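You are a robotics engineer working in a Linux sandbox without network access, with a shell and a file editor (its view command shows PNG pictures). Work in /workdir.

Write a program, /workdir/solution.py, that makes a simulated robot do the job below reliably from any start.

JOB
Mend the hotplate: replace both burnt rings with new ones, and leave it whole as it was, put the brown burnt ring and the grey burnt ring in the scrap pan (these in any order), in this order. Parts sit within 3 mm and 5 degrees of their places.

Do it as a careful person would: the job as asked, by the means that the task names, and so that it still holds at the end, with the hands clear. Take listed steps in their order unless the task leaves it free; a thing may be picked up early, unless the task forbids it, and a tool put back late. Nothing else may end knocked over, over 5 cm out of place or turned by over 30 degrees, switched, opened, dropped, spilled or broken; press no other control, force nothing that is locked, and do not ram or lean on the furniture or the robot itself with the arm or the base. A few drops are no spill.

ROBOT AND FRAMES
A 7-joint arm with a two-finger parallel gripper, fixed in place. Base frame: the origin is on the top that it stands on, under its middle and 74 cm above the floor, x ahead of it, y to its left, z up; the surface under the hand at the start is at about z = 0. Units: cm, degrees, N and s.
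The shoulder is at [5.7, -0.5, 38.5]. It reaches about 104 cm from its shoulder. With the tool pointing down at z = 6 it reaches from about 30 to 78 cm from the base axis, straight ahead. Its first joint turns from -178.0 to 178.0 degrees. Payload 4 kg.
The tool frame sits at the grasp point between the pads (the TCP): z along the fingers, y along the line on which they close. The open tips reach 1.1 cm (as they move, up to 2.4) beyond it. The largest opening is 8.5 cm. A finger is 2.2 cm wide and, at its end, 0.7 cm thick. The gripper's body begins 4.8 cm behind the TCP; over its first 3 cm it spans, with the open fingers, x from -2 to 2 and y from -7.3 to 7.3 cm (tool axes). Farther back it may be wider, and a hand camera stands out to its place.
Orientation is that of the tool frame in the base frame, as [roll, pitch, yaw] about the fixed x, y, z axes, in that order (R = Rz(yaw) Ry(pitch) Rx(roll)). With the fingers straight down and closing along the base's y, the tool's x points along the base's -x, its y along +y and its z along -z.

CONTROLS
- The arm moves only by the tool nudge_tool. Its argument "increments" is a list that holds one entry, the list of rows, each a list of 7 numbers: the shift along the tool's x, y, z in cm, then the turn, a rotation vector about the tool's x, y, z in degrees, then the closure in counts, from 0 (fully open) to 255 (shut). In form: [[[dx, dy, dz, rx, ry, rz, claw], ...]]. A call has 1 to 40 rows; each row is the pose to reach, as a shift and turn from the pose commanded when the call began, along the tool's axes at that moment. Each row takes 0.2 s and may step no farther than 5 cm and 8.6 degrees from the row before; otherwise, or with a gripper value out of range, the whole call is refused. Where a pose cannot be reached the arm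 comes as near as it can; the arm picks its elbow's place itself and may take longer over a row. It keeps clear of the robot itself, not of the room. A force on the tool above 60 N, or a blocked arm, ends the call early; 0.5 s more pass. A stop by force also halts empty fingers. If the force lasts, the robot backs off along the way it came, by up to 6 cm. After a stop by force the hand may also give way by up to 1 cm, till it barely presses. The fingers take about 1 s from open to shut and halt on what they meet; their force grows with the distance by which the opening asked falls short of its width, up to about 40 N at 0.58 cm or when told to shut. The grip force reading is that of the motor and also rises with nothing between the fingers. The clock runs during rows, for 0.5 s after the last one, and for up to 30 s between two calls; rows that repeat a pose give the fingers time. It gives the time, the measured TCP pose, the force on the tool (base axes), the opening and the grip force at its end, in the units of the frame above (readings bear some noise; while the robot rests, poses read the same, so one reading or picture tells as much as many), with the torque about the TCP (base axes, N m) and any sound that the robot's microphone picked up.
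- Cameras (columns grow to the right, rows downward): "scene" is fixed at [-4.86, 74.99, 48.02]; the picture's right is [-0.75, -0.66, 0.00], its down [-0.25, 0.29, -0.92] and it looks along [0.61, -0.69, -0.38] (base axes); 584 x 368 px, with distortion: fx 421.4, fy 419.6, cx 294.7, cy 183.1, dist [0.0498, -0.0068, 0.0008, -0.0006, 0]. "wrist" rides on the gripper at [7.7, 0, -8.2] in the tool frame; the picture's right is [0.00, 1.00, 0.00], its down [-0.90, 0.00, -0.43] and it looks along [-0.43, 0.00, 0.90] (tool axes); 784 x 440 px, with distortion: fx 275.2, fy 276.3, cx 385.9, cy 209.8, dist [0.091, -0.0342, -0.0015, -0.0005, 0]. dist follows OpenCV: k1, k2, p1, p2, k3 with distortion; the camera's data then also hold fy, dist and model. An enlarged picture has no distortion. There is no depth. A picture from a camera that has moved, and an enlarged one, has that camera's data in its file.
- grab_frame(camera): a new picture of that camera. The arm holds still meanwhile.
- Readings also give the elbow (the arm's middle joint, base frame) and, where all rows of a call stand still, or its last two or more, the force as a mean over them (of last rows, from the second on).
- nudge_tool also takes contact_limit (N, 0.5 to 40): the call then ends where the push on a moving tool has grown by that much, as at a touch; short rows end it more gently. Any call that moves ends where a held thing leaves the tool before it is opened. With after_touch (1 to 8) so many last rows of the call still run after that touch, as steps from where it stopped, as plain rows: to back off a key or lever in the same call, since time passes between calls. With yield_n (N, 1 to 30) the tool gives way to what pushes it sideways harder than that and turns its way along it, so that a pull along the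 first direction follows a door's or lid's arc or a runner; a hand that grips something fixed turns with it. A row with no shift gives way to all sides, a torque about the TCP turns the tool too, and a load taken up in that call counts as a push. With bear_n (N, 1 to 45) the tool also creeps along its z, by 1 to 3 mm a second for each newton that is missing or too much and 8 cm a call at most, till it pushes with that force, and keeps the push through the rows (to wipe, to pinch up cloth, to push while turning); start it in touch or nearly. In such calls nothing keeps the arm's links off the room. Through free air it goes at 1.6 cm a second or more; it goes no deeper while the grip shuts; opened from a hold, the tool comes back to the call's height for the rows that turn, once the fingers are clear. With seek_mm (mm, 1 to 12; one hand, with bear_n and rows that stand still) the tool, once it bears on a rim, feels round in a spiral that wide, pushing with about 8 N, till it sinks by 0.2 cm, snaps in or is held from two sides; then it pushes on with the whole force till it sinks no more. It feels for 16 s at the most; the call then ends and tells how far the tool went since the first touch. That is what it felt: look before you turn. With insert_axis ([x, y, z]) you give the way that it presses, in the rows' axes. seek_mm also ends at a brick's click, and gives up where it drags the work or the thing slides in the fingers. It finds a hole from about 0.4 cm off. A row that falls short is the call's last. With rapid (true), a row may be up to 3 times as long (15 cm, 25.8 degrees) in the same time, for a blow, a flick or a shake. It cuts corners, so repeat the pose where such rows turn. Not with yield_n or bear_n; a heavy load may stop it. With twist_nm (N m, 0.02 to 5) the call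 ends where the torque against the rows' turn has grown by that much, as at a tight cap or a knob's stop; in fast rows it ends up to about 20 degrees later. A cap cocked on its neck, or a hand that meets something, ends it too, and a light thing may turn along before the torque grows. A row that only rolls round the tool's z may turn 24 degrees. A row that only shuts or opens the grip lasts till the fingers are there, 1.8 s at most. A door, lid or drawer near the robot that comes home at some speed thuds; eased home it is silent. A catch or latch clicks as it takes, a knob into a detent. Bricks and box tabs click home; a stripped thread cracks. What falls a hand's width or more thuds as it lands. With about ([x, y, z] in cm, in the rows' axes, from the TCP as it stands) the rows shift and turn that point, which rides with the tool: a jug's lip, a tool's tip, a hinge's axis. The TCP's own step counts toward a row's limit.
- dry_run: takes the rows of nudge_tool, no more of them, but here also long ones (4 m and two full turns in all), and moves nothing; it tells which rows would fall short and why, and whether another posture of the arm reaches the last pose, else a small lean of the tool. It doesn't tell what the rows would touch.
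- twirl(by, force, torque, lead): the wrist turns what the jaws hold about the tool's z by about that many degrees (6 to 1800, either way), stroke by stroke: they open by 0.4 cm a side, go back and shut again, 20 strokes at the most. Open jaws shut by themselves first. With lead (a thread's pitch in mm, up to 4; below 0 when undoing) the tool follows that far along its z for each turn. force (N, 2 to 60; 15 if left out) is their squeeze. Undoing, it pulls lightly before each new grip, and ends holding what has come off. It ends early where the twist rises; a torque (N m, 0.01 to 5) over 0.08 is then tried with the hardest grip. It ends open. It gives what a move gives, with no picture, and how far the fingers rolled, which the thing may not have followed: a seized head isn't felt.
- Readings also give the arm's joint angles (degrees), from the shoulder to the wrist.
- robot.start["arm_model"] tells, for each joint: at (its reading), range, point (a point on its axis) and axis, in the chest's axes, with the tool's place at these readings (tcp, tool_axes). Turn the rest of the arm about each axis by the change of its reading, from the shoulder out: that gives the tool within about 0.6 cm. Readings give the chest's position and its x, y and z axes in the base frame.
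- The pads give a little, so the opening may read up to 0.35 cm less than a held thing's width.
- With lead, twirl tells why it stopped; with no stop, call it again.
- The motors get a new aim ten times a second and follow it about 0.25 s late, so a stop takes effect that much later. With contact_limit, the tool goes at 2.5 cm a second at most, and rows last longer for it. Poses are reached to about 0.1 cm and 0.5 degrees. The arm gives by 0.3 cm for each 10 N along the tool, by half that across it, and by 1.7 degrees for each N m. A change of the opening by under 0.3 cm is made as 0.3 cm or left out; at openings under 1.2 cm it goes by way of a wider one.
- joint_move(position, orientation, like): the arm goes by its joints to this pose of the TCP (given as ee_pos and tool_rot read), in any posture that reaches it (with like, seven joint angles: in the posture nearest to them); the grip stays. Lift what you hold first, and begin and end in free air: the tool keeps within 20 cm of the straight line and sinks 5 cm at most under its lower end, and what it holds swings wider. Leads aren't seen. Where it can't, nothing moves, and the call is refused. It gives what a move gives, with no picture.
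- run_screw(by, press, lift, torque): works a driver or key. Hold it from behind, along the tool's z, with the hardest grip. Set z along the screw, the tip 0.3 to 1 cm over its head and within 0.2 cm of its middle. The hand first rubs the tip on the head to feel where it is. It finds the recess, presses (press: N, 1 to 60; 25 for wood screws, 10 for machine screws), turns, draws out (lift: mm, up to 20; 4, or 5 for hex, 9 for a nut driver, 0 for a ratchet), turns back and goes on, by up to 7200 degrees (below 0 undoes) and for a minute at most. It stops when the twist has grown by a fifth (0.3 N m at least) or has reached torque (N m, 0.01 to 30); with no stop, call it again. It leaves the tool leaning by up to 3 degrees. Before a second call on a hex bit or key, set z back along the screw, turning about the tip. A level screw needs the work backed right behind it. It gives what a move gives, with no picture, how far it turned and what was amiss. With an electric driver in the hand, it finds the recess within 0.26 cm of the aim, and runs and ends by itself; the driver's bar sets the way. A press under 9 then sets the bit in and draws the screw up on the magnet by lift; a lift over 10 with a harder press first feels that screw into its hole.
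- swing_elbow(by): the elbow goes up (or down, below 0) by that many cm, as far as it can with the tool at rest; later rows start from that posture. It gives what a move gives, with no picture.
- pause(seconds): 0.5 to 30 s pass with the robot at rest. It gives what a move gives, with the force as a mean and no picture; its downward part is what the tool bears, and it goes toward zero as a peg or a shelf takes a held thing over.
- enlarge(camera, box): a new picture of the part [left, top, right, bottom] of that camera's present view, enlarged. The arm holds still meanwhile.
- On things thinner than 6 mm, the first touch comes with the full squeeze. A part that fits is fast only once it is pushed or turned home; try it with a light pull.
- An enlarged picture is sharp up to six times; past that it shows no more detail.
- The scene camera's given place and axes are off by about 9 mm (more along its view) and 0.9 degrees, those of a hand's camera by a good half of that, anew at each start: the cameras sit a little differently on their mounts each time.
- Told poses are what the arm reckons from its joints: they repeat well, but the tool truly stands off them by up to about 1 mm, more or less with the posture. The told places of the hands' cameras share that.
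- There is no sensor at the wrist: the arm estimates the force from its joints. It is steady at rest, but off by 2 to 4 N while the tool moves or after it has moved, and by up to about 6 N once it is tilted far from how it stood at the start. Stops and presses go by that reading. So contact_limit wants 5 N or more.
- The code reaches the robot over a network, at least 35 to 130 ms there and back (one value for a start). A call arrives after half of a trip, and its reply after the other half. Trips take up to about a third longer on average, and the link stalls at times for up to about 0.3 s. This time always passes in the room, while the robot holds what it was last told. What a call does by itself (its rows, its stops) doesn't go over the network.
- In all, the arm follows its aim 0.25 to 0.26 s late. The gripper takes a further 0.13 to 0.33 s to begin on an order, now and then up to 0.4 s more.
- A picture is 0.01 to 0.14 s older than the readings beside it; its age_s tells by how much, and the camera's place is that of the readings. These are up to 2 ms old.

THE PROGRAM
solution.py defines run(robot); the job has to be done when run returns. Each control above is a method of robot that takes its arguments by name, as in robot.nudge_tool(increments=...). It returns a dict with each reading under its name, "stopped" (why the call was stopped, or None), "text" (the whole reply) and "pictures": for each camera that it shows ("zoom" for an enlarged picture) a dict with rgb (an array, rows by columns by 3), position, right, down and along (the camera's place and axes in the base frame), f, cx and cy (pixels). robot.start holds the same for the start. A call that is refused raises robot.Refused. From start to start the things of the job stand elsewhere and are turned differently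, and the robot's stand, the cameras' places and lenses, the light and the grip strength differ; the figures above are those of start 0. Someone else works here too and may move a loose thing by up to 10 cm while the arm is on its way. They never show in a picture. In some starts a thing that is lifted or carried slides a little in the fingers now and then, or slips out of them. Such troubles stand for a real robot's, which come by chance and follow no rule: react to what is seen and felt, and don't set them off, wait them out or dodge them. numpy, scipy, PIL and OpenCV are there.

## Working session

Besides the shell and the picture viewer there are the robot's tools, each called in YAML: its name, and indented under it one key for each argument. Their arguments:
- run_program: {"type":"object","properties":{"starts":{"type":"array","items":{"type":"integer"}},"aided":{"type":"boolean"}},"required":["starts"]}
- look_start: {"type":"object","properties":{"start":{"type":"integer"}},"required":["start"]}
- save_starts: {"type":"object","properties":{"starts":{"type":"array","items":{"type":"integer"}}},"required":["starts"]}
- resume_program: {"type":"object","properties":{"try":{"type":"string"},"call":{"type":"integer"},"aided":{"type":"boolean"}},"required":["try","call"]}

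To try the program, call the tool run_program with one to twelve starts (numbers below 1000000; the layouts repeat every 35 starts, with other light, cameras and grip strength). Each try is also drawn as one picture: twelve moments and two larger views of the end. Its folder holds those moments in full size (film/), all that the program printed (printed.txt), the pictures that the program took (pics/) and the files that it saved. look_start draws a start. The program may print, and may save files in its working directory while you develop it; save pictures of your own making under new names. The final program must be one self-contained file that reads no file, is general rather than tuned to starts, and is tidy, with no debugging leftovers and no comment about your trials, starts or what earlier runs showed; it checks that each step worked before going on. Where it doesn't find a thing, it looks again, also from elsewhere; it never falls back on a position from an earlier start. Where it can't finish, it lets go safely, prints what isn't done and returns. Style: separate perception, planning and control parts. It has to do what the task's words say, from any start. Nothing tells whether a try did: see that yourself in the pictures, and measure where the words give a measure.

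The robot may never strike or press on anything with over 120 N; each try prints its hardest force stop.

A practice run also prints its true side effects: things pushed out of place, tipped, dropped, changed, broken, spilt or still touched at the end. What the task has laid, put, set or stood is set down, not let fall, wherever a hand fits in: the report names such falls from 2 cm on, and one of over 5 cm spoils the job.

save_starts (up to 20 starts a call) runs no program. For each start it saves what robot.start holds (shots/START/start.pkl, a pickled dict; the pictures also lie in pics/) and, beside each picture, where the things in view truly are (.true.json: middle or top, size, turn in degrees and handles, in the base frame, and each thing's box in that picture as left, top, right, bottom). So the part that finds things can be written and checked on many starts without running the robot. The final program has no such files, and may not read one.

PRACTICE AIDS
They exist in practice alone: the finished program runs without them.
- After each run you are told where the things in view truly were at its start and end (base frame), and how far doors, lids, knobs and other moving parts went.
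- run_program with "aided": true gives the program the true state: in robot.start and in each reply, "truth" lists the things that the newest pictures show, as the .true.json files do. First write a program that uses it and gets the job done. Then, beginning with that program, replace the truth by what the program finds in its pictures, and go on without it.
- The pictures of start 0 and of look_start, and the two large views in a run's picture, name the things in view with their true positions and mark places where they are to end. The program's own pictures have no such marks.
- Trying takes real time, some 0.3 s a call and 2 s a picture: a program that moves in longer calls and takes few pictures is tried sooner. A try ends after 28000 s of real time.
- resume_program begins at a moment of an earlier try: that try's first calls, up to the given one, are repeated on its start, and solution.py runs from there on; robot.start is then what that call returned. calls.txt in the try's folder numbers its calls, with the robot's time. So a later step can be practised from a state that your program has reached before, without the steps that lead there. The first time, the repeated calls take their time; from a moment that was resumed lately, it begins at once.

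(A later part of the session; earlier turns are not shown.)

```bash
cd /workdir; cat src/60_scout.py src/70_job.py
```

```text
# ----------------------------------------------------------------------------
# Control: looking for things
# ----------------------------------------------------------------------------

class Scout:
    """Takes the camera to where it can see, and keeps the layout up to date."""

    def __init__(self, arm, cameras, layout):
        self.arm, self.cameras, self.layout = arm, cameras, layout
        self.bench_views = []

    def visits(self, target, distance, count):
        """Bring the camera to see a place, from up to so many sides."""
        arm = self.arm
        options = viewpoints(target, distance, arm.reach, self.layout.solids(arm.held), arm.tool)
        return itertools.islice((tool for tool in options if arm.travel(tool)), count)

    def find_hotplate(self):
        """Find the hotplate, and note the ring, cap and grate on each of its burners."""
        arm, layout = self.arm, self.layout
        arm.go(at_height(arm.tool, max(TALLEST + 10, arm.tool[2, 3])))
        for bearing in (0, 45, -45, 90, -90, 20, -20):
            if arm.lookout(bearing):
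                guesses = hotplate_guesses(self.cameras.wide(), 50 * heading(bearing), 60)
                if any(self.measure_hotplate(guess) for guess in guesses):
                    return
        raise Failure("the hotplate was not found")

    def measure_hotplate(self, guess):
        """Fit the hotplate and the camera's mount to views from afar and from near by."""
        def fitted(frame, play, reach):
            return fit_shape(views, HOTPLATE, frame, [play, play, 0, 0, 0, 2 * play], reach,
                             mount_play=MOUNT_PLAY)

        def stand(frame):
            layout.hotplate = frame
            layout.parts = [Part(kind, layout.seat(burner, kind), burner)
                            for burner in BURNERS for kind in (BURNT_RING, CAP, GRATE)]

        layout, ends = self.layout, [mapped(guess, [0, y, TRAY_Z]) for y in BURNER_OFFSETS]
        views = [self.cameras.close(ends, 17) for _ in self.visits(np.mean(ends, axis=0), 32, 2)]
        fit = fitted(guess, 2.0, 2.5) if views else Fit(guess, 0.0, 0.0)
        rough = face_front(views, fit.pose) if fit.support > 0.55 else None
        if rough is None:
            return False
        stand(rough)
        for end in ends:
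            views += [self.cameras.close([end], 13) for _ in self.visits(end + 3 * Z, 13, 2)]
        for view in views:
            view.mount = views[0].mount
        stand(fitted(rough, 0.5, 0.5).pose)
        self.cameras.mount = views[0].mount
        return True

    def find_loose_things(self):
        """Look over the bench round the hotplate until the pan and two new rings are found."""
        layout = self.layout
        places = [(6, -30), (8, 28), (16, 5), (6, 45), (-5, 30), (6, -50), (-5, -35)]
        for turn, (x, y) in enumerate(2 * places):
            target = mapped(layout.hotplate, [x, y, 0])
            for _ in self.visits(target, 32 if turn < len(places) else 22, 1 + turn // len(places)):
                self.survey(target)
            if turn > 0 and len(layout.of(NEW_RING)) >= 2 and layout.pan is not None:
                return
        raise Failure("the scrap pan was not found" if layout.pan is None
                      else "two new rings were not found")

    def survey(self, middle):
        """Note the bench, the pan and the new rings that show from here."""
        layout, view = self.layout, self.cameras.wide()
        colour = bench_colour(view, layout.hotplate, layout.solids())
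        if colour is not None:
            self.bench_views.append((view, colour))
        if layout.pan is None:
            layout.pan = find_pan(view, middle, 40, layout.solids())
        for guess in ring_guesses(view, middle, 40, layout.solids()):
            if all(apart(guess, ring.pose) > 1.8 * RING_RADIUS for ring in layout.of(NEW_RING)):
                views, solids = [self.cameras.close([guess[:3, 3]], 7)], layout.solids()
                frame = refit(views, NEW_RING, guess, solids)
                if frame is not None and is_brass(views, frame, solids):
                    layout.parts.append(Part(NEW_RING, frame))

    def is_bench(self, frame):
        """The share of the surface round a place that was seen to be bench."""
        return bench_share(self.bench_views, frame[:3, 3], 4.5, [])

    def see(self, part):
        """Whether a part shows, from here, about where it is thought to be; refines its pose."""
        view = self.cameras.close([part.middle], part.kind.radius + 2.5)
        frame = refit([view], part.kind, part.pose, self.layout.solids(without=part))
        if frame is not None:
            part.pose = frame
        return frame is not None

    def search(self, part):
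        """Look for a part round where it was last known, from several sides and ever farther off."""
        layout, kind, last = self.layout, part.kind, part.pose
        part.astray = True
        floor, top = (at_height(last, z)[:3, 3] for z in (0, TRAY_Z + GRATE_HEIGHT))
        target = floor if layout.burner_at(at_height(last, TRAY_Z)) is None else top - 3 * Z
        for half, distance in ((8, 13), (8, 18), (16, 22), (16, 16), (30, 32), (30, 26)):
            views = [self.cameras.close([floor, top], half + kind.radius)
                     for _ in self.visits(target, distance + kind.radius, 2)]
            solids = layout.solids()
            for fit in find_part(views, kind, last, half, solids):
                if layout.admits(part, fit.pose):
                    part.pose = resting_pose(views, kind, fit, layout.levels(kind, fit.pose), solids)
                    part.astray = False
                    return
        raise Failure(f"the {kind.name} was not found again")

    def locate(self, part):
        if part.astray or not self.see(part):
            self.search(part)

    def inspect(self):
        """Look over both burners, and find again whatever is no longer where it was."""
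        layout = self.layout
        for burner in BURNERS:
            target = layout.seat(burner, CAP)[:3, 3]
            views = [self.cameras.close([target], 13) for _ in self.visits(target, 13, 2)]
            for part in sorted(layout.parts, key=lambda part: -part.middle[2]):
                if views and layout.burner_at(part.pose) == burner:
                    solids = layout.solids(without=part)
                    fit = fit_part(views, part.kind, part.pose, [0.3, 0.3, 0, 0, 0, 3], 0.6, solids)
                    if fit.seen > 0.5 and is_sound(fit):
                        part.pose = fit.pose
                    elif fit.seen > 0.5:
                        self.search(part)

    def see_pan(self):
        """Whether the pan shows, from here, about where it is thought to be; refines its pose."""
        layout = self.layout
        fit = fit_shape([self.cameras.close([layout.pan[:3, 3]], 13)], PAN, layout.pan,
                        [0.5, 0.5, 0, 0, 0, 3], 0.8, layout.solids(pan=False))
        if is_sound(fit, PAN_SUPPORT):
            self.move_pan(fit.pose)
        return is_sound(fit, PAN_SUPPORT)

    def move_pan(self, frame):
        layout = self.layout
        shift = frame @ inverse(layout.pan)
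        if not is_near(frame, layout.pan, 1.0, 6.0):
            for part in layout.parts:
                if layout.in_pan(part.pose):
                    part.pose = shift @ part.pose
        layout.pan = frame

    def search_pan(self):
        layout = self.layout
        for distance in (26, 36):
            for _ in self.visits(layout.pan[:3, 3], distance, 3):
                frame = find_pan(self.cameras.wide(), layout.pan[:3, 3], 35, layout.solids(pan=False))
                if frame is not None:
                    self.move_pan(min(frame, frame @ pose(yaw=180), key=lambda option: abs(
                        wrap(yaw_of(option) - yaw_of(layout.pan)))))
                    self.see_pan()
                    return
        raise Failure("the scrap pan was not found again")

    def inspect_pan(self):
        """Make sure of where the pan and the burnt rings are."""
        self.search_pan()
        for ring in self.layout.of(BURNT_RING):
            self.locate(ring)

    def see_grip(self):
        """Look at the held part, and take note if it has slid in the fingers."""
        arm, part = self.arm, self.arm.held
        view = self.cameras.close([part.middle], part.kind.radius + 2)
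        frame = fit_held(view, part.kind, arm.tool, arm.grip)
        if frame is not None and not is_near(frame, part.pose, 0.27, 1.0 + 7 / part.kind.radius):
            part.pose, arm.grip = frame, inverse(arm.tool) @ frame


# ----------------------------------------------------------------------------
# Control: moving parts
# ----------------------------------------------------------------------------

MOST_MOVES, MOST_CHECKS = 50, 4
NUDGES = ((0, 0), (0, 0), (0.15, 0), (-0.15, 0), (0, 0.15), (0, -0.15))


class Handler:
    """Takes parts from where they are to where they should be."""

    def __init__(self, arm, scout, layout, agenda):
        self.arm, self.scout, self.layout, self.agenda = arm, scout, layout, agenda
        self.moved = []

    def goal_sets(self, moves, margins):
        """Planners with goals, best first: the moves' own, then stops on the bench on the way there."""
        stranded = []
        for margin in margins:
            planners = [(Planner(self.layout, self.arm.reach, move.part, margin), move) for move in moves]
            yield from ((planner, move.goals) for planner, move in planners)
            for planner, move in planners:
                if move.onward:
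                    places = planner.bench_places(move.onward[0][1], self.scout.is_bench)
                    stranded.append((planner, any_turn(places)))
                    for goals in planner.stopovers(places, move.onward, self.arm.tool):
                        yield planner, goals
        yield from stranded

    def plan(self, planner, goals):
        """The handiest grasp with which the arm can bring a part to one of the goals, or None."""
        arm, part = self.arm, planner.part
        for grasp, goal in itertools.islice(planner.transfers(part.pose, goals, arm.tool), 20):
            grip = squared(grasp.grip, grasp.hold)
            pick, place = part.pose @ inverse(grasp.grip), goal @ inverse(grip)
            lifted = lift_off(pick, grasp.sidestep)[-1]
            there = next(arm.ways(arm.tool, stand_off(pick), min(arm.opening, grasp.opening)), None)
            across = arm.ways(lifted, hover_over(place), grasp.hold.width, part, grip)
            if there and any(arm.can_follow([*there, [pick], [lifted], *legs, [place], [stand_off(place)]])
                             for legs in itertools.islice(across, 3)):
                return grasp
        return None

    def withdraw(self):
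        self.arm.go(hover_over(self.arm.tool), stand_off(self.arm.tool), stride=3)

    def pick(self, part, grasp):
        """Look at a part from just above it and take it; False if it lies otherwise than planned."""
        arm, planned = self.arm, part.pose
        arm.set_fingers(min(arm.opening, grasp.opening))
        for look in (self.scout.locate, None):
            if not arm.travel(stand_off(part.pose @ inverse(grasp.grip))):
                raise Mishap(f"no way leads to the {part.kind.name}")
            arm.set_fingers(grasp.opening)
            if look:
                look(part)
            if not is_near(part.pose, planned, 0.5, 6.0):
                return False
            tool = part.pose @ inverse(grasp.grip)
            if is_near(arm.tool, stand_off(tool), 1.5, 8.0):
                break
        arm.go(hover_over(tool))
        if arm.go(tool, stride=1, contact_limit=BUMP_FORCE) and arm.take(part, grasp.hold):
            arm.go(*lift_off(tool, grasp.sidestep), stride=2)
            return True
        arm.set_fingers(grasp.opening)
        self.withdraw()
        part.astray = True
        raise Mishap(f"the fingers did not get hold of the {part.kind.name}")

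    def carry(self, goals):
        """Bring the held part over the handiest goal that its grip allows; that goal, or None."""
        arm = self.arm
        for margin in (ROOMY, TIGHT):
            planner = Planner(self.layout, arm.reach, arm.held, margin)
            for _, goal in itertools.islice(planner.placings(arm.hold, arm.grip, goals, arm.tool), 10):
                tool = hover_over(goal @ inverse(arm.grip))
                if is_near(arm.tool, tool, 0.5, 3.0) or arm.travel(tool):
                    return goal
        return None

    def put(self, goals):
        """Carry the held part to a goal, feel it down and let go; False if it is still held."""
        arm, layout, part = self.arm, self.layout, self.arm.held
        for nudge in NUDGES:
            goal, pan = self.carry(goals), layout.pan
            if goal is None:
                return False
            self.scout.see_grip()
            if layout.in_pan(goal):
                if not self.scout.see_pan():
                    self.scout.search_pan()
                goal, goals = layout.pan @ inverse(pan) @ goal, self.agenda.final_goals(part)
            tool = goal @ pose([*nudge, 0]) @ inverse(arm.grip)
            if is_near(arm.tool, hover_over(tool), 1.0, 6.0):
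                arm.go(hover_over(tool))
                arm.go(shifted(tool, -0.25 * Z), stride=1, contact_limit=TOUCH_FORCE)
                if part.pose[2, 3] - goal[2, 3] < (0.45 if layout.is_seat(part.kind, goal) else 0.8):
                    part.pose, part.fallen = goal, False
                    arm.let_go()
                    self.withdraw()
                    return True
                arm.go(hover_over(tool), stride=2)
        return False

    def put_anywhere(self):
        """Set the held part down at any free place, or else on whatever is under it."""
        arm, part = self.arm, self.arm.held
        if part.kind is GRATE:
            goals = self.agenda.final_goals(part) + self.agenda.stack_goals(part)
        else:
            planner = Planner(self.layout, arm.reach, part)
            goals = any_turn(planner.bench_places(part.pose, self.scout.is_bench))
        if not self.put(goals):
            self.put_here()

    def put_here(self):
        arm, part = self.arm, self.arm.held
        arm.go(shifted(arm.tool, -(part.pose[2, 3] + 0.3) * Z), stride=1, contact_limit=TOUCH_FORCE)
        part.astray = True
        arm.let_go()
        self.withdraw()

    def make(self, moves, margins):
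        """Make one of the moves, or a part of it; False if there is no plan for any."""
        for planner, goals in self.goal_sets(moves, margins):
            grasp = self.plan(planner, goals)
            if grasp is not None:
                self.moved.append(planner.part)
                if self.pick(planner.part, grasp):
                    if not self.put(goals):
                        self.put_anywhere()
                    self.scout.locate(planner.part)
                return True
        return False

    def advance(self, moves):
        """Make a move; where the arm is twisted or gets nowhere, from a new posture and with less room."""
        arm = self.arm
        is_stuck = any(self.moved[-3:].count(move.part) == 3 for move in moves)
        if not is_stuck and not arm.is_twisted and self.make(moves, (ROOMY, TIGHT)):
            return
        arm.lookout(arm.reach.bearing(arm.tool))
        if self.make(moves, (TIGHT,) if is_stuck else (ROOMY, TIGHT)):
            return
        if not any(move.part.fallen for move in moves):
            raise Failure(f"the {moves[0].part.kind.name} cannot be reached")
        for move in moves:
            move.part.fallen = False

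    def recover(self):
        """After a mishap, free the hand and find out how things lie."""
        self.arm.rise(8)
        if self.arm.held is not None:
            self.put_anywhere()
            self.arm.rise(4)
        self.arm.set_fingers(FULL_OPENING)
        for part in self.layout.parts:
            if part.astray:
                self.scout.search(part)
        self.scout.inspect()

    def work(self, due):
        """Make the moves that are due until there are none."""
        shaken = False
        for _ in range(MOST_MOVES):
            try:
                if shaken:
                    self.recover()
                shaken, moves = False, due()
                if not moves:
                    return
                self.advance(moves)
            except (Mishap, self.arm.robot.Refused) as mishap:
                print(f"{mishap}; trying again")
                shaken = True
        raise Failure("too many moves went wrong")

    def finish(self, due, check):
        """Work, check the result, and make good what the check brings to light."""
        for _ in range(MOST_CHECKS):
            self.work(due)
            check()
            if not due():
                return
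        raise Failure("the result did not pass its check")

    def stand_clear(self):
        """Leave the hand empty and well above the work."""
        try:
            if self.arm.held is not None:
                self.put_here()
            self.arm.rise(12)
        except (Mishap, self.arm.robot.Refused) as mishap:
            print(f"While standing clear: {mishap}")


# ----------------------------------------------------------------------------
# The job
# ----------------------------------------------------------------------------

def undone(layout, agenda):
    """In words, what is left of the job."""
    if layout.hotplate is None or layout.pan is None:
        return ["the whole job"]
    return ([f"the {kind.name} of burner {burner + 1} is not in its place" for burner in BURNERS
             for kind in (NEW_RING, CAP, GRATE) if not layout.seated(burner, kind)]
            + [f"the burnt ring of burner {ring.burner + 1} is not in the pan"
               for ring in agenda.unscrapped()])


def run(robot):
    layout = Layout()
    arm = Arm(robot, layout)
    scout, agenda = Scout(arm, Cameras(robot, arm), layout), Agenda(layout, arm.reach)
    handler = Handler(arm, scout, layout, agenda)
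    try:
        scout.find_hotplate()
        scout.find_loose_things()
        handler.finish(agenda.mending, scout.inspect)
        scout.search_pan()
        handler.finish(agenda.scrapping, scout.inspect_pan)
        print("The hotplate is mended and both burnt rings are in the scrap pan.")
    except (Failure, Mishap, robot.Refused) as failure:
        print(f"Stopped because {failure}. Not done: {'; '.join(undone(layout, agenda)) or 'a last check'}.")
    handler.stand_clear()
```

```bash
cd /workdir; cat src/20_fit.py src/30_find.py
```

```text
# ----------------------------------------------------------------------------
# Perception: pictures, and fitting shapes to their edges
# ----------------------------------------------------------------------------

Fit = namedtuple("Fit", "pose support seen")

MOUNT_PLAY = (0.5, 0.5, 0.7, 0.6, 0.6, 0.6)


class View:
    """A picture with its camera, and the solids that are known to block the view."""

    def __init__(self, picture, mount=None, blockers=()):
        self.rgb = np.asarray(picture["rgb"])[..., :3].astype(np.float32)
        self.smooth = cv2.GaussianBlur(self.rgb, (0, 0), 0.8)
        axes = np.array([picture["right"], picture["down"], picture["along"]], float).T
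        self.told = pose(picture["position"], axes=Rotation.from_matrix(axes).as_matrix())
        self.mount = np.eye(4) if mount is None else mount
        self.focal = np.array([picture["f"], picture.get("fy") or picture["f"]], float)
        self.middle = np.array([picture["cx"], picture["cy"]], float)
        dist = picture.get("dist")
        self.dist = np.zeros(5) if dist is None else np.asarray(dist, float)
        self.size = np.array(self.rgb.shape[1::-1])
        self.blockers = list(blockers)

    @property
    def camera(self):
        return self.told @ self.mount

    def project(self, points, camera=None):
        """Pixels of the points; those outside the lens's field land far off the picture."""
        p = mapped(inverse(self.camera if camera is None else camera), points)
        depth = np.maximum(p[..., 2], 1e-3)
        x, y = p[..., 0] / depth, p[..., 1] / depth
        r2 = np.minimum(x * x + y * y, 2.6)
        k1, k2, p1, p2, k3 = self.dist
        gain = 1 + r2 * (k1 + r2 * (k2 + r2 * k3))
        u = x * gain + 2 * p1 * x * y + p2 * (r2 + 2 * x * x)
        v = y * gain + 2 * p2 * x * y + p1 * (r2 + 2 * y * y)
        return np.where((r2 < 2.6)[..., None], np.stack([u, v], -1) * self.focal + self.middle, -1e4)

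    def sees(self, points, solids=(), border=3):
        """Which points lie in the picture with nothing in front of them."""
        pixels = self.project(points)
        free = ((pixels > border) & (pixels < self.size - 1 - border)).all(axis=1)
        eye = self.camera[:3, 3]
        for solid in itertools.chain(self.blockers, solids):
            if free.any():
                free[free] = ~solid.hides(points[free], eye)
        return free

    def sample(self, pixels, image=None):
        grid = np.ascontiguousarray(pixels.reshape(len(pixels), -1, 2), np.float32)
        colours = cv2.remap(self.smooth if image is None else image, grid, None, cv2.INTER_LINEAR,
                            borderMode=cv2.BORDER_REPLICATE)
        return colours.reshape(*pixels.shape[:-1], 3)

    def colours(self, points, solids=()):
        """The colours of those of the points that can be seen."""
        points = points[self.sees(points, solids)]
        return self.sample(self.project(points)) if len(points) else np.zeros((0, 3))

    def plan_view(self, middle, half, height, scale):
        """The level plane at that height as seen from above: colours, mask and the cells' places."""
        ticks = np.arange(-half, half + 1e-6, 1 / scale)
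        x, y = np.meshgrid(middle[0] + ticks, middle[1] + ticks)
        places = np.stack([x, y, np.full_like(x, height)], axis=-1)
        mask = self.sees(places.reshape(-1, 3), border=1).reshape(x.shape)
        return self.sample(self.project(places)), mask, places

    def pixels_per_cm(self, place):
        return self.focal[0] / max(np.linalg.norm(place - self.camera[:3, 3]), 1.0)


class EdgeScan:
    """The contrast across a shape's expected edges in one view, at a range of offsets."""

    STEP = 0.5
    CLEAR = 0.025

    def __init__(self, view, shape, frame, reach, solids=()):
        eye = mapped(inverse(frame), view.camera[:3, 3])
        local, along, outward, spots, shade, trust = shape.outline(eye)
        beside = mapped(frame, local + 0.12 * outward + 0.3 * unit(eye - local))
        keep = view.sees(beside, placed(shape.solids, frame) + list(solids))
        turn = frame[:3, :3].T
        points, along, outward = mapped(frame, local), along @ turn, outward @ turn
        self.view, self.local, self.spots, self.trust = view, local[keep], spots[keep], trust[keep]
        self.offsets = np.arange(-np.ceil(reach) - 1, np.ceil(reach) + 1.1, self.STEP)
        points, along, outward, shade = points[keep], along[keep], outward[keep], shade[keep]
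        self.pixels = view.project(points)
        tangent = unit(view.project(points + 0.02 * along) - self.pixels)
        normal = tangent[:, ::-1] * [1, -1]
        side = ((view.project(points + 0.02 * outward) - self.pixels) * normal).sum(axis=1)
        self.normals = normal * np.where(side < 0, -1, 1)[:, None]
        self.contrast = np.zeros((0, len(self.offsets)))
        if len(points):
            line = self.pixels[:, None] + self.offsets[:, None] * self.normals[:, None]
            profile = np.mean([view.sample(line + t * tangent[:, None])
                               for t in (-2.4, -1.2, 0, 1.2, 2.4)], axis=0)
            slope = np.gradient(np.sqrt(profile + 6), self.STEP, axis=1) / 6
            self.contrast = np.where(shade[:, None] == 0, np.sqrt((slope ** 2).mean(axis=2)),
                                     np.maximum(shade[:, None] * slope.mean(axis=2), 0))

    def common_shift(self, reach):
        """Each edge's offset under the shift, slight turn and zoom that suits all of them best."""
        ticks = np.linspace(-reach, reach, 2 * int(min(reach, 16)) + 1)
        shifts = np.array([s for s in itertools.product(ticks, ticks) if np.hypot(*s) <= reach])
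        spokes = self.pixels - self.pixels.mean(axis=0)
        zoom, turn = (((way * self.normals).sum(axis=1)) for way in (spokes, spokes[:, ::-1] * [1, -1]))
        steps = int(np.linalg.norm(self.local.std(axis=0)) / 5)
        votes = np.tanh(self.contrast / (3 * self.CLEAR)).astype(np.float32)
        votes = cv2.GaussianBlur(votes, (0, 0), sigmaX=max(1.0, reach / 10), sigmaY=0.01)
        some, options = slice(None, None, len(votes) // 400 + 1), []
        for a, b in itertools.product(range(-steps, steps + 1), repeat=2):
            warp = 0.015 * a * zoom + 0.02 * b * turn
            offsets = self.normals[some] @ shifts.T + warp[some, None]
            cells = np.clip(np.rint((offsets - self.offsets[0]) / self.STEP), 0, votes.shape[1] - 1)
            score = np.take_along_axis(votes[some], cells.astype(int), axis=1).sum(axis=0)
            options.append((score.max(), self.normals @ shifts[score.argmax()] + warp))
        return max(options, key=lambda option: option[0])[1]

    def edges(self, expected, window):
        """The offset and the contrast of the edge that each point finds near the expected offset."""
        c = self.contrast
        peak = np.zeros_like(c)
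        peak[:, 1:-1] = c[:, 1:-1] * ((c[:, 1:-1] >= c[:, :-2]) & (c[:, 1:-1] > c[:, 2:]))
        miss = (self.offsets - np.reshape(expected, (-1, 1))) / window
        best = (np.sqrt(peak) * np.exp(-miss ** 2) * (np.abs(miss) <= 1)).argmax(axis=1)
        rows, best = np.arange(len(c)), np.clip(best, 1, c.shape[1] - 2)
        before, here, after = (c[rows, best + k] for k in (-1, 0, 1))
        fine = np.clip((before - after) / (2 * (before - 2 * here + after) - 1e-9), -1, 1)
        offset = self.offsets[best] + fine * self.STEP
        return offset, peak[rows, best] * (np.abs(offset - expected) <= window)


def fit_shape(views, shape, frame, play, reach=0.6, solids=(), mount_play=None, skew=0.0):
    """Move a shape until its outline lies on the edges in the views.

    play is the expected error of the pose (shift and turn in the shape's own axes; 0 holds
    that freedom fixed) and reach how far off, in cm, its edges may be at first.  With
    mount_play the camera's place on its mount is fitted too, and the views are updated.
    """
    play = np.r_[play, np.zeros(6) if mount_play is None else mount_play]
    free = play > 0
    first, first_mount = frame @ pose(yaw=skew), views[0].mount

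    def unpack(x):
        step = np.zeros(12)
        step[free] = x * play[free]
        return first @ twist(step[:6]) @ pose(yaw=-skew), first_mount @ twist(step[6:])

    def residuals(x, matches):
        trial, mount = unpack(x)
        rows = [weight * ((scan.view.project(mapped(trial, scan.local), scan.view.told @ mount)
                           - scan.pixels) * scan.normals).sum(axis=1) - weight * offset
                for scan, offset, weight in matches]
        return np.concatenate(rows + [0.5 * x])

    x = np.zeros(free.sum())
    for stage, window in enumerate((0.25, 0.25, 0.15, 0.1, 0.1)):
        matches = []
        for view in views:
            scale = view.pixels_per_cm(frame[:3, 3])
            span = max(window * scale, 2.0)
            search = (reach, reach / 2, 0, 0, 0)[stage] * scale
            scan = EdgeScan(view, shape, frame, search + span, solids)
            if len(scan.local) >= 8:
                expected = scan.common_shift(search) if search >= 1 else 0.0
                offset, contrast = scan.edges(expected, span)
                weight = scan.trust * np.tanh(contrast / (2 * scan.CLEAR)) / max(0.25 * span, 0.6)
                matches.append((scan, offset, weight))
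        if not matches:
            return Fit(frame, 0.0, 0.0)
        x = least_squares(residuals, x, args=(matches,), loss="cauchy", max_nfev=12,
                          f_scale=3.0 if stage < 2 else 1.0).x
        frame, mount = unpack(x)
        if mount_play is not None:
            for view in views:
                view.mount = mount
    return judge_shape(views, shape, frame, solids)


def judge_shape(views, shape, frame, solids=()):
    """The share of a shape's visible outline that the views bear out, and the share visible."""
    found, seen = [], []
    for view in views:
        span = max(0.08 * view.pixels_per_cm(frame[:3, 3]), 1.3)
        scan = EdgeScan(view, shape, frame, span, solids)
        found.append(len(set(scan.spots[scan.edges(0.0, span)[1] > scan.CLEAR])))
        seen.append(len(set(scan.spots)))
    return Fit(frame, sum(found) / max(sum(seen), 8), max(seen) / shape.spots)


# ----------------------------------------------------------------------------
# Perception: finding things
# ----------------------------------------------------------------------------

PAN_SUPPORT = 0.55


def brightness(colours):
    return np.log(colours.mean(axis=-1) + 8)


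def redness(colours):
    return np.log((colours[..., 0] + 8) / (colours[..., 1] + 8))


def yellowness(colours):
    return np.log((colours[..., 1] + 8) / (colours[..., 2] + 8))


def peaks(score, spacing, least, count):
    """The cells of the highest separate peaks, best first."""
    top = cv2.dilate(score, np.ones((2 * spacing + 1, 2 * spacing + 1), np.uint8))
    rows, columns = np.nonzero((score >= top) & (score > least))
    order = np.argsort(-score[rows, columns])[:count]
    return list(zip(rows[order], columns[order]))


def match_pattern(view, middle, half, height, feature, pattern, radius):
    """The poses on the bench at which a pattern of high (1) and low (-1) values fits best."""
    scale = 1.5
    colours, mask, places = view.plan_view(middle, half, height, scale)
    mask = mask.astype(np.float32)
    image = feature(colours).astype(np.float32) * mask
    ticks = np.arange(-int(radius * scale), int(radius * scale) + 1) / scale
    x, y = np.meshgrid(ticks, ticks)
    best, best_yaw = np.full(mask.shape, -1, np.float32), np.zeros(mask.shape)

    def total(values, kernel):
        return cv2.filter2D(values, -1, kernel, borderType=cv2.BORDER_CONSTANT)

    for yaw in range(0, 180, 5):
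        c, s, _ = heading(yaw)
        signs = pattern(c * x + s * y, c * y - s * x).astype(np.float32)
        area = np.abs(signs)
        count = np.maximum(total(mask, area), 1)
        mean, mean_sign = total(image, area) / count, total(mask, signs) / count
        spread = np.maximum(total(image * image, area) / count - mean ** 2, 0) + 0.01
        score = (total(image, signs) / count - mean * mean_sign) / np.sqrt(
            spread * np.maximum(1 - mean_sign ** 2, 0.2))
        score *= np.clip(count / area.sum() / 0.8, 0, 1) ** 2
        best_yaw[score > best] = yaw
        best = np.maximum(best, score)
    return [(float(best[cell]), pose([*places[cell][:2], 0], best_yaw[cell]))
            for cell in peaks(best, int(6 * scale), 0.4, 3)]


def hotplate_pattern(x, y):
    """Two dark trays in a bright top."""
    from_tray = np.maximum(np.abs(x), np.abs(np.abs(y) - BURNER_OFFSETS[1]))
    top = (np.abs(x) < BODY_HIGH[0]) & (np.abs(y) < BODY_HIGH[1])
    return 1.0 * (top & (from_tray > TRAY_HALF + 0.3)) - (from_tray < TRAY_HALF - 0.7)


def pan_pattern(x, y):
    """A red oblong with nothing red round it."""
    outside = np.maximum(np.abs(x) - PAN_HALF[0], np.abs(y) - PAN_HALF[1])
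    return 1.0 * (outside < 0) - ((outside > 1) & (outside < 4))


def hotplate_guesses(view, middle, half):
    """Rough poses at which the hotplate may stand, each perhaps wrong by a half turn."""
    return [frame for score, frame in match_pattern(view, middle, half, LIP_Z, brightness,
                                                    hotplate_pattern, 24) if score > 0.55]


def face_front(views, hotplate):
    """Of a pose and its half turn, the one that has the dark knobs in front; None if neither has."""
    knobs = np.array([[BODY_HIGH[0] + x, y, 6.0] for x in (1.2, 1.6, 2.0) for y in BURNER_OFFSETS])

    def darkness(frame):
        solids = placed(HOTPLATE.solids + [Solid.box(BODY_LOW, BODY_HIGH)], frame)
        steps = [0.0]
        for view in views:
            left, knob, right = (view.colours(mapped(frame, knobs + y * Y), solids) for y in (-4, 0, 4))
            if min(len(left), len(knob), len(right)) > 1:
                left, knob, right = (np.median(brightness(c)) for c in (left, knob, right))
                steps.append(min(left, right) - knob)
        return max(steps)

    best = max((hotplate, hotplate @ pose(yaw=180)), key=darkness)
    return best if darkness(best) > 0.3 else None


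def find_pan(view, middle, half, solids=()):
    """The pose of the scrap pan, or None."""
    for score, guess in match_pattern(view, middle, half, PAN_HEIGHT / 2, redness, pan_pattern, 16):
        fits = [fit_shape([view], PAN, guess @ pose(shift), [1, 1, 0, 0, 0, 5], reach, solids)
                for shift, reach in ((0 * X, 1.5), (0.4 * X + 0.3 * Y, 0.3), (-0.4 * X - 0.3 * Y, 0.3))]
        fit = max(fits, key=lambda fit: fit.support)
        if score > 0.5 and fit.support > PAN_SUPPORT and fit.seen > 0.5:
            return fit.pose
    return None


def edge_field(view, middle, half, height, scale):
    """The edges in a level plane, faint ones as strong ones, as doubled angles; and the cells' places."""
    image = np.sqrt(view.smooth + 6)
    gx, gy = cv2.Sobel(image, -1, 1, 0) / 8, cv2.Sobel(image, -1, 0, 1) / 8
    tensor = np.stack([gx * gx, gx * gy, gy * gy], axis=-1).mean(axis=2)
    tensor /= tensor[..., :1] + tensor[..., 2:] + 0.08 ** 2
    blur = max(0.1 * view.pixels_per_cm(np.r_[middle[:2], height]), 0.5)
    _, mask, places = view.plan_view(middle, half, height, scale)
    pixels = view.project(places)
    xx, xy, yy = np.moveaxis(view.sample(pixels, cv2.GaussianBlur(tensor, (0, 0), blur)), -1, 0)
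    u, v = np.moveaxis(np.gradient(pixels, axis=1) + 1j * np.gradient(pixels, axis=0), -1, 0)
    size = xx * np.abs(u) ** 2 + 2 * xy * (u * v.conj()).real + yy * np.abs(v) ** 2
    field = (xx * u * u + 2 * xy * u * v + yy * v * v) / (size + 1e-9) * (xx + yy)
    return field * cv2.erode(mask.astype(np.uint8), None), places


def search_shape(view, shape, guesses, half, count):
    """The guesses, slid about within a square, whose top edges match the picture best.

    The guesses stand at one place and height and differ in how they are turned and tilted.
    """
    scale, middle, eye = 5.0, guesses[0][:3, 3], view.camera[:3, 3]
    points, _, outward = shape.outline(1e3 * Z)[:3]
    on_top = points[:, 2] > points[:, 2].max() - 0.6
    points, outward = points[on_top], outward[on_top]
    height = middle[2] + points[:, 2].mean()
    field, places = edge_field(view, middle, half, height, scale)
    found = []
    for guess in guesses:
        rays, normals = mapped(guess, points) - eye, outward @ guess[:3, :3].T
        cells = np.rint(scale * (eye + rays * (height - eye[2]) / rays[:, 2:] - middle)).astype(int)
        size = np.abs(cells[:, :2]).max()
        kernel = np.zeros((2 * size + 1, 2 * size + 1), complex)
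        np.add.at(kernel, (size + cells[:, 1], size + cells[:, 0]),
                  (normals[:, 0] + 1j * normals[:, 1]) ** 2 / len(points))
        score = sum(cv2.filter2D(part(field).astype(np.float32), -1, part(kernel).astype(np.float32),
                                 borderType=cv2.BORDER_CONSTANT) for part in (np.real, np.imag))
        found += [(score[cell], shifted(guess, (places[cell] - middle) * [1, 1, 0]))
                  for cell in peaks(score, int(scale), 0.15, count)]
    best = []
    for _, frame in sorted(found, key=lambda option: -option[0]):
        if len(best) < count and all(apart(frame, other) > 0.8 or abs(
                wrap(yaw_of(frame) - yaw_of(other), 90)) > 7 for other in best):
            best.append(frame)
    return best


def notch_angle(views, frame, solids):
    """The turn from a ring's x to where its face has a gap, and how plain the gap is."""
    angles = np.arange(-180, 180, 2)
    marks = []
    for view in views:
        def band(radius):
            points = mapped(frame, radius * heading(angles) + RING_HEIGHT * Z)
            colours = np.sqrt(view.sample(view.project(points)) + 6)
            colours[~view.sees(points, solids)] = np.nan
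            return sum(np.roll(colours, k, axis=0) for k in (-1, 0, 1)) / 3

        rim, face = (band(NOTCH_X + 0.13) + band(NOTCH_X + 0.25)) / 2, band(NOTCH_X - 0.17)
        gap = np.array([np.roll(rim, k, axis=0) for k in range(-5, 6)])
        steps = [np.linalg.norm(gap - beside, axis=2).mean(axis=0)
                 for beside in (face, np.roll(rim, 9, axis=0), np.roll(rim, -9, axis=0))]
        marks.append(np.nan_to_num(np.fmin(np.minimum(steps[0], steps[1]),
                                           np.minimum(steps[0], steps[2]))))
    mark = np.convolve(np.tile(np.mean(marks, axis=0), 3), np.ones(5) / 5, "same")[180:360]
    return float(angles[mark.argmax()]), float(mark.max())


def fit_notch(views, frame, solids):
    """A new ring's pose, turned to where its notch shows best."""
    turn, plainness = notch_angle(views, frame, solids)
    guesses = [frame] + [frame @ pose(yaw=turn)] * (plainness > 0.5)
    fits = [fit_shape(views, NEW_RING.shape, guess, [0.1, 0.1, 0, 0, 0, 5], 0.1, solids)
            for guess in guesses]
    if plainness > 2.5 and abs(turn) > 20:
        return fits[-1].pose
    return max(fits[::-1], key=lambda fit: fit.support).pose


def plain_shape(kind):
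    """A kind's shape, without any notch."""
    return BURNT_RING.shape if kind is NEW_RING else kind.shape


def fit_part(views, kind, frame, play, reach, solids=(), skew=0.0):
    """Fit a part near a pose; a round one keeps its turn."""
    play = np.array(play, float) * [1, 1, 1, 1, 1, kind is GRATE]
    return fit_shape(views, plain_shape(kind), frame, play, reach, solids, skew=skew)


def is_sound(fit, least=0.7):
    return fit.support > least and fit.seen > 0.3


def fit_flat(views, kind, frame, level, solids):
    """Fit a part that lies flat at a known height."""
    return fit_part(views, kind, pose([*frame[:2, 3], level], yaw_of(frame)),
                    [0.3, 0.3, 0, 0, 0, 3], 0.4, solids)


def refit(views, kind, frame, solids):
    """The pose of a part if it still lies at about that place, height and tilt; else None."""
    if tilt_of(frame) > 0.01:
        fit = fit_part(views, kind, frame, [0.3, 0.3, 0.05, 0.5, 0.5, 3], 0.8, solids)
    else:
        free = fit_part(views, kind, frame, [0.7, 0.7, 0.5, 8, 8, 5], 1.0, solids)
        fit = fit_flat(views, kind, free.pose, frame[2, 3], solids)
        rise, tilt = (0.3, 1.5) if kind is GRATE else (0.75, 6.0)
        if fit.support < free.support - 0.03 and (abs(free.pose[2, 3] - frame[2, 3]) > rise
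                                                  or tilt_of(free.pose) > tilt):
            return None
    if not is_sound(fit):
        return None
    return fit_notch(views, fit.pose, solids) if kind is NEW_RING else fit.pose


def fit_held(view, kind, tool, grip):
    """The pose of a held part, which may have slid along the pads or swung between them."""
    pivot, skew = pose((kind.holds[0].tip + 0.5) * Z), hand_yaw(inverse(grip))
    fits = []
    for swing in np.array([0, 20, -20, 40, -40]) * RING_RADIUS / kind.radius:
        guess = tool @ grip @ pivot @ twist([0, 0, 0, *(swing * grip[1, :3])]) @ inverse(pivot)
        fits.append(fit_part([view], kind, guess, [0.4, 0.1, 0.3, 0, 5, 5], 0.8, skew=skew))
        if fits[0].support > 0.85:
            break
    fit = max(fits, key=lambda fit: fit.support + 0.05 * (fit is fits[0]))
    return fit.pose if is_sound(fit) else None


def is_brass(views, frame, solids):
    """Whether a ring's face or walls show the yellow of new brass."""
    rim = heading(np.arange(0, 360, 10))
    points = mapped(frame, np.vstack([2.2 * rim + RING_HEIGHT * Z, (RING_RADIUS + 0.02) * rim + 0.8 * Z,
                                      (RING_BORE - 0.02) * rim + 0.8 * Z]))
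    solids = list(solids) + placed(RING_SOLIDS, shifted(frame, -0.05 * Z))
    colours = np.vstack([view.colours(points, solids) for view in views])
    return len(colours) > 10 and np.percentile(yellowness(colours) - redness(colours), 80) > 0.23


def ring_guesses(view, middle, half, solids):
    """The poses at which rings seem to lie on the bench within a square, likeliest first."""
    fits = [fit_part([view], NEW_RING, guess, [0.5, 0.5, 0, 0, 0, 0], 0.4, solids)
            for guess in search_shape(view, plain_shape(NEW_RING), [pose([*middle[:2], 0])], half, 8)]
    return [fit.pose for fit in sorted(fits, key=lambda fit: -fit.support) if is_sound(fit)]


def find_part(views, kind, last, half, solids):
    """Fits of the parts of a kind that lie near a pose, at any height and tilt, best first."""
    turns, heights = [np.eye(4)], (0, TRAY_Z, CAP_SEAT_Z, TRAY_Z + GRATE_HEIGHT + 0.5)
    if kind is GRATE:
        tilts = [0 * X] + list(12 * heading(np.arange(0, 360, 60)))
        turns = [pose(5 * Z) @ twist([0, 0, 0, *tilt]) @ pose(-5 * Z, yaw)
                 for yaw in range(-44, 46, 4) for tilt in tilts]
        heights = (TRAY_Z + 0.5, TRAY_Z + 2.5) + (0,) * (half > 12)
    guesses = [guess for view in views for z in heights for guess in search_shape(
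        view, plain_shape(kind), [pose([*last[:2, 3], z], yaw_of(last)) @ turn for turn in turns],
        half + kind.radius, 5)]
    fits = [fit_part(views, kind, guess, [1, 1, 1, 12, 12, 5], 1.2, solids) for guess in guesses]
    fits = [fit_part(views, kind, fit.pose, [1, 1, 1, 12, 12, 5], 0.5, solids)
            for fit in fits if fit.support > 0.5]
    return sorted((fit for fit in fits if is_sound(fit) and (
        kind.radius != RING_RADIUS or is_brass(views, fit.pose, solids) == (kind is NEW_RING))),
                  key=lambda fit: -fit.support)


def resting_pose(views, kind, fit, levels, solids):
    """A found part's pose: flat on the nearest of the levels, unless the views speak against that."""
    level = min(levels, key=lambda z: abs(z - fit.pose[2, 3]))
    flat = fit_flat(views, kind, fit.pose, level, solids)
    frame = flat.pose if flat.support > fit.support - 0.04 else fit.pose
    return fit_notch(views, frame, solids) if kind is NEW_RING else frame


def bench_colour(view, hotplate, solids):
    """The usual colour of the bench round the hotplate, or None where too little of it shows."""
    points = np.array([[x, y, 0] for x in range(-12, 17, 2) for y in range(-28, 29, 2)
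                       if x > 13 or abs(y) > 22])
    colours = view.colours(mapped(hotplate, points), solids)
    return np.median(colours, axis=0) if len(colours) > 20 else None


def bench_share(views, place, radius, solids):
    """How much of a disc has the bench's colour in one of the views, given with that colour."""
    ticks = np.linspace(-radius, radius, 9)
    points = place + np.array([[x, y, 0] for x in ticks for y in ticks if np.hypot(x, y) <= radius])
    wood = np.zeros(len(points), bool)
    for view, colour in views:
        seen = view.sample(view.project(points))
        wood |= (view.sees(points, solids) & (np.abs(yellowness(seen) - yellowness(colour)) < 0.13)
                 & (np.abs(redness(seen) - redness(colour)) < 0.2))
    return float(wood.mean())
```

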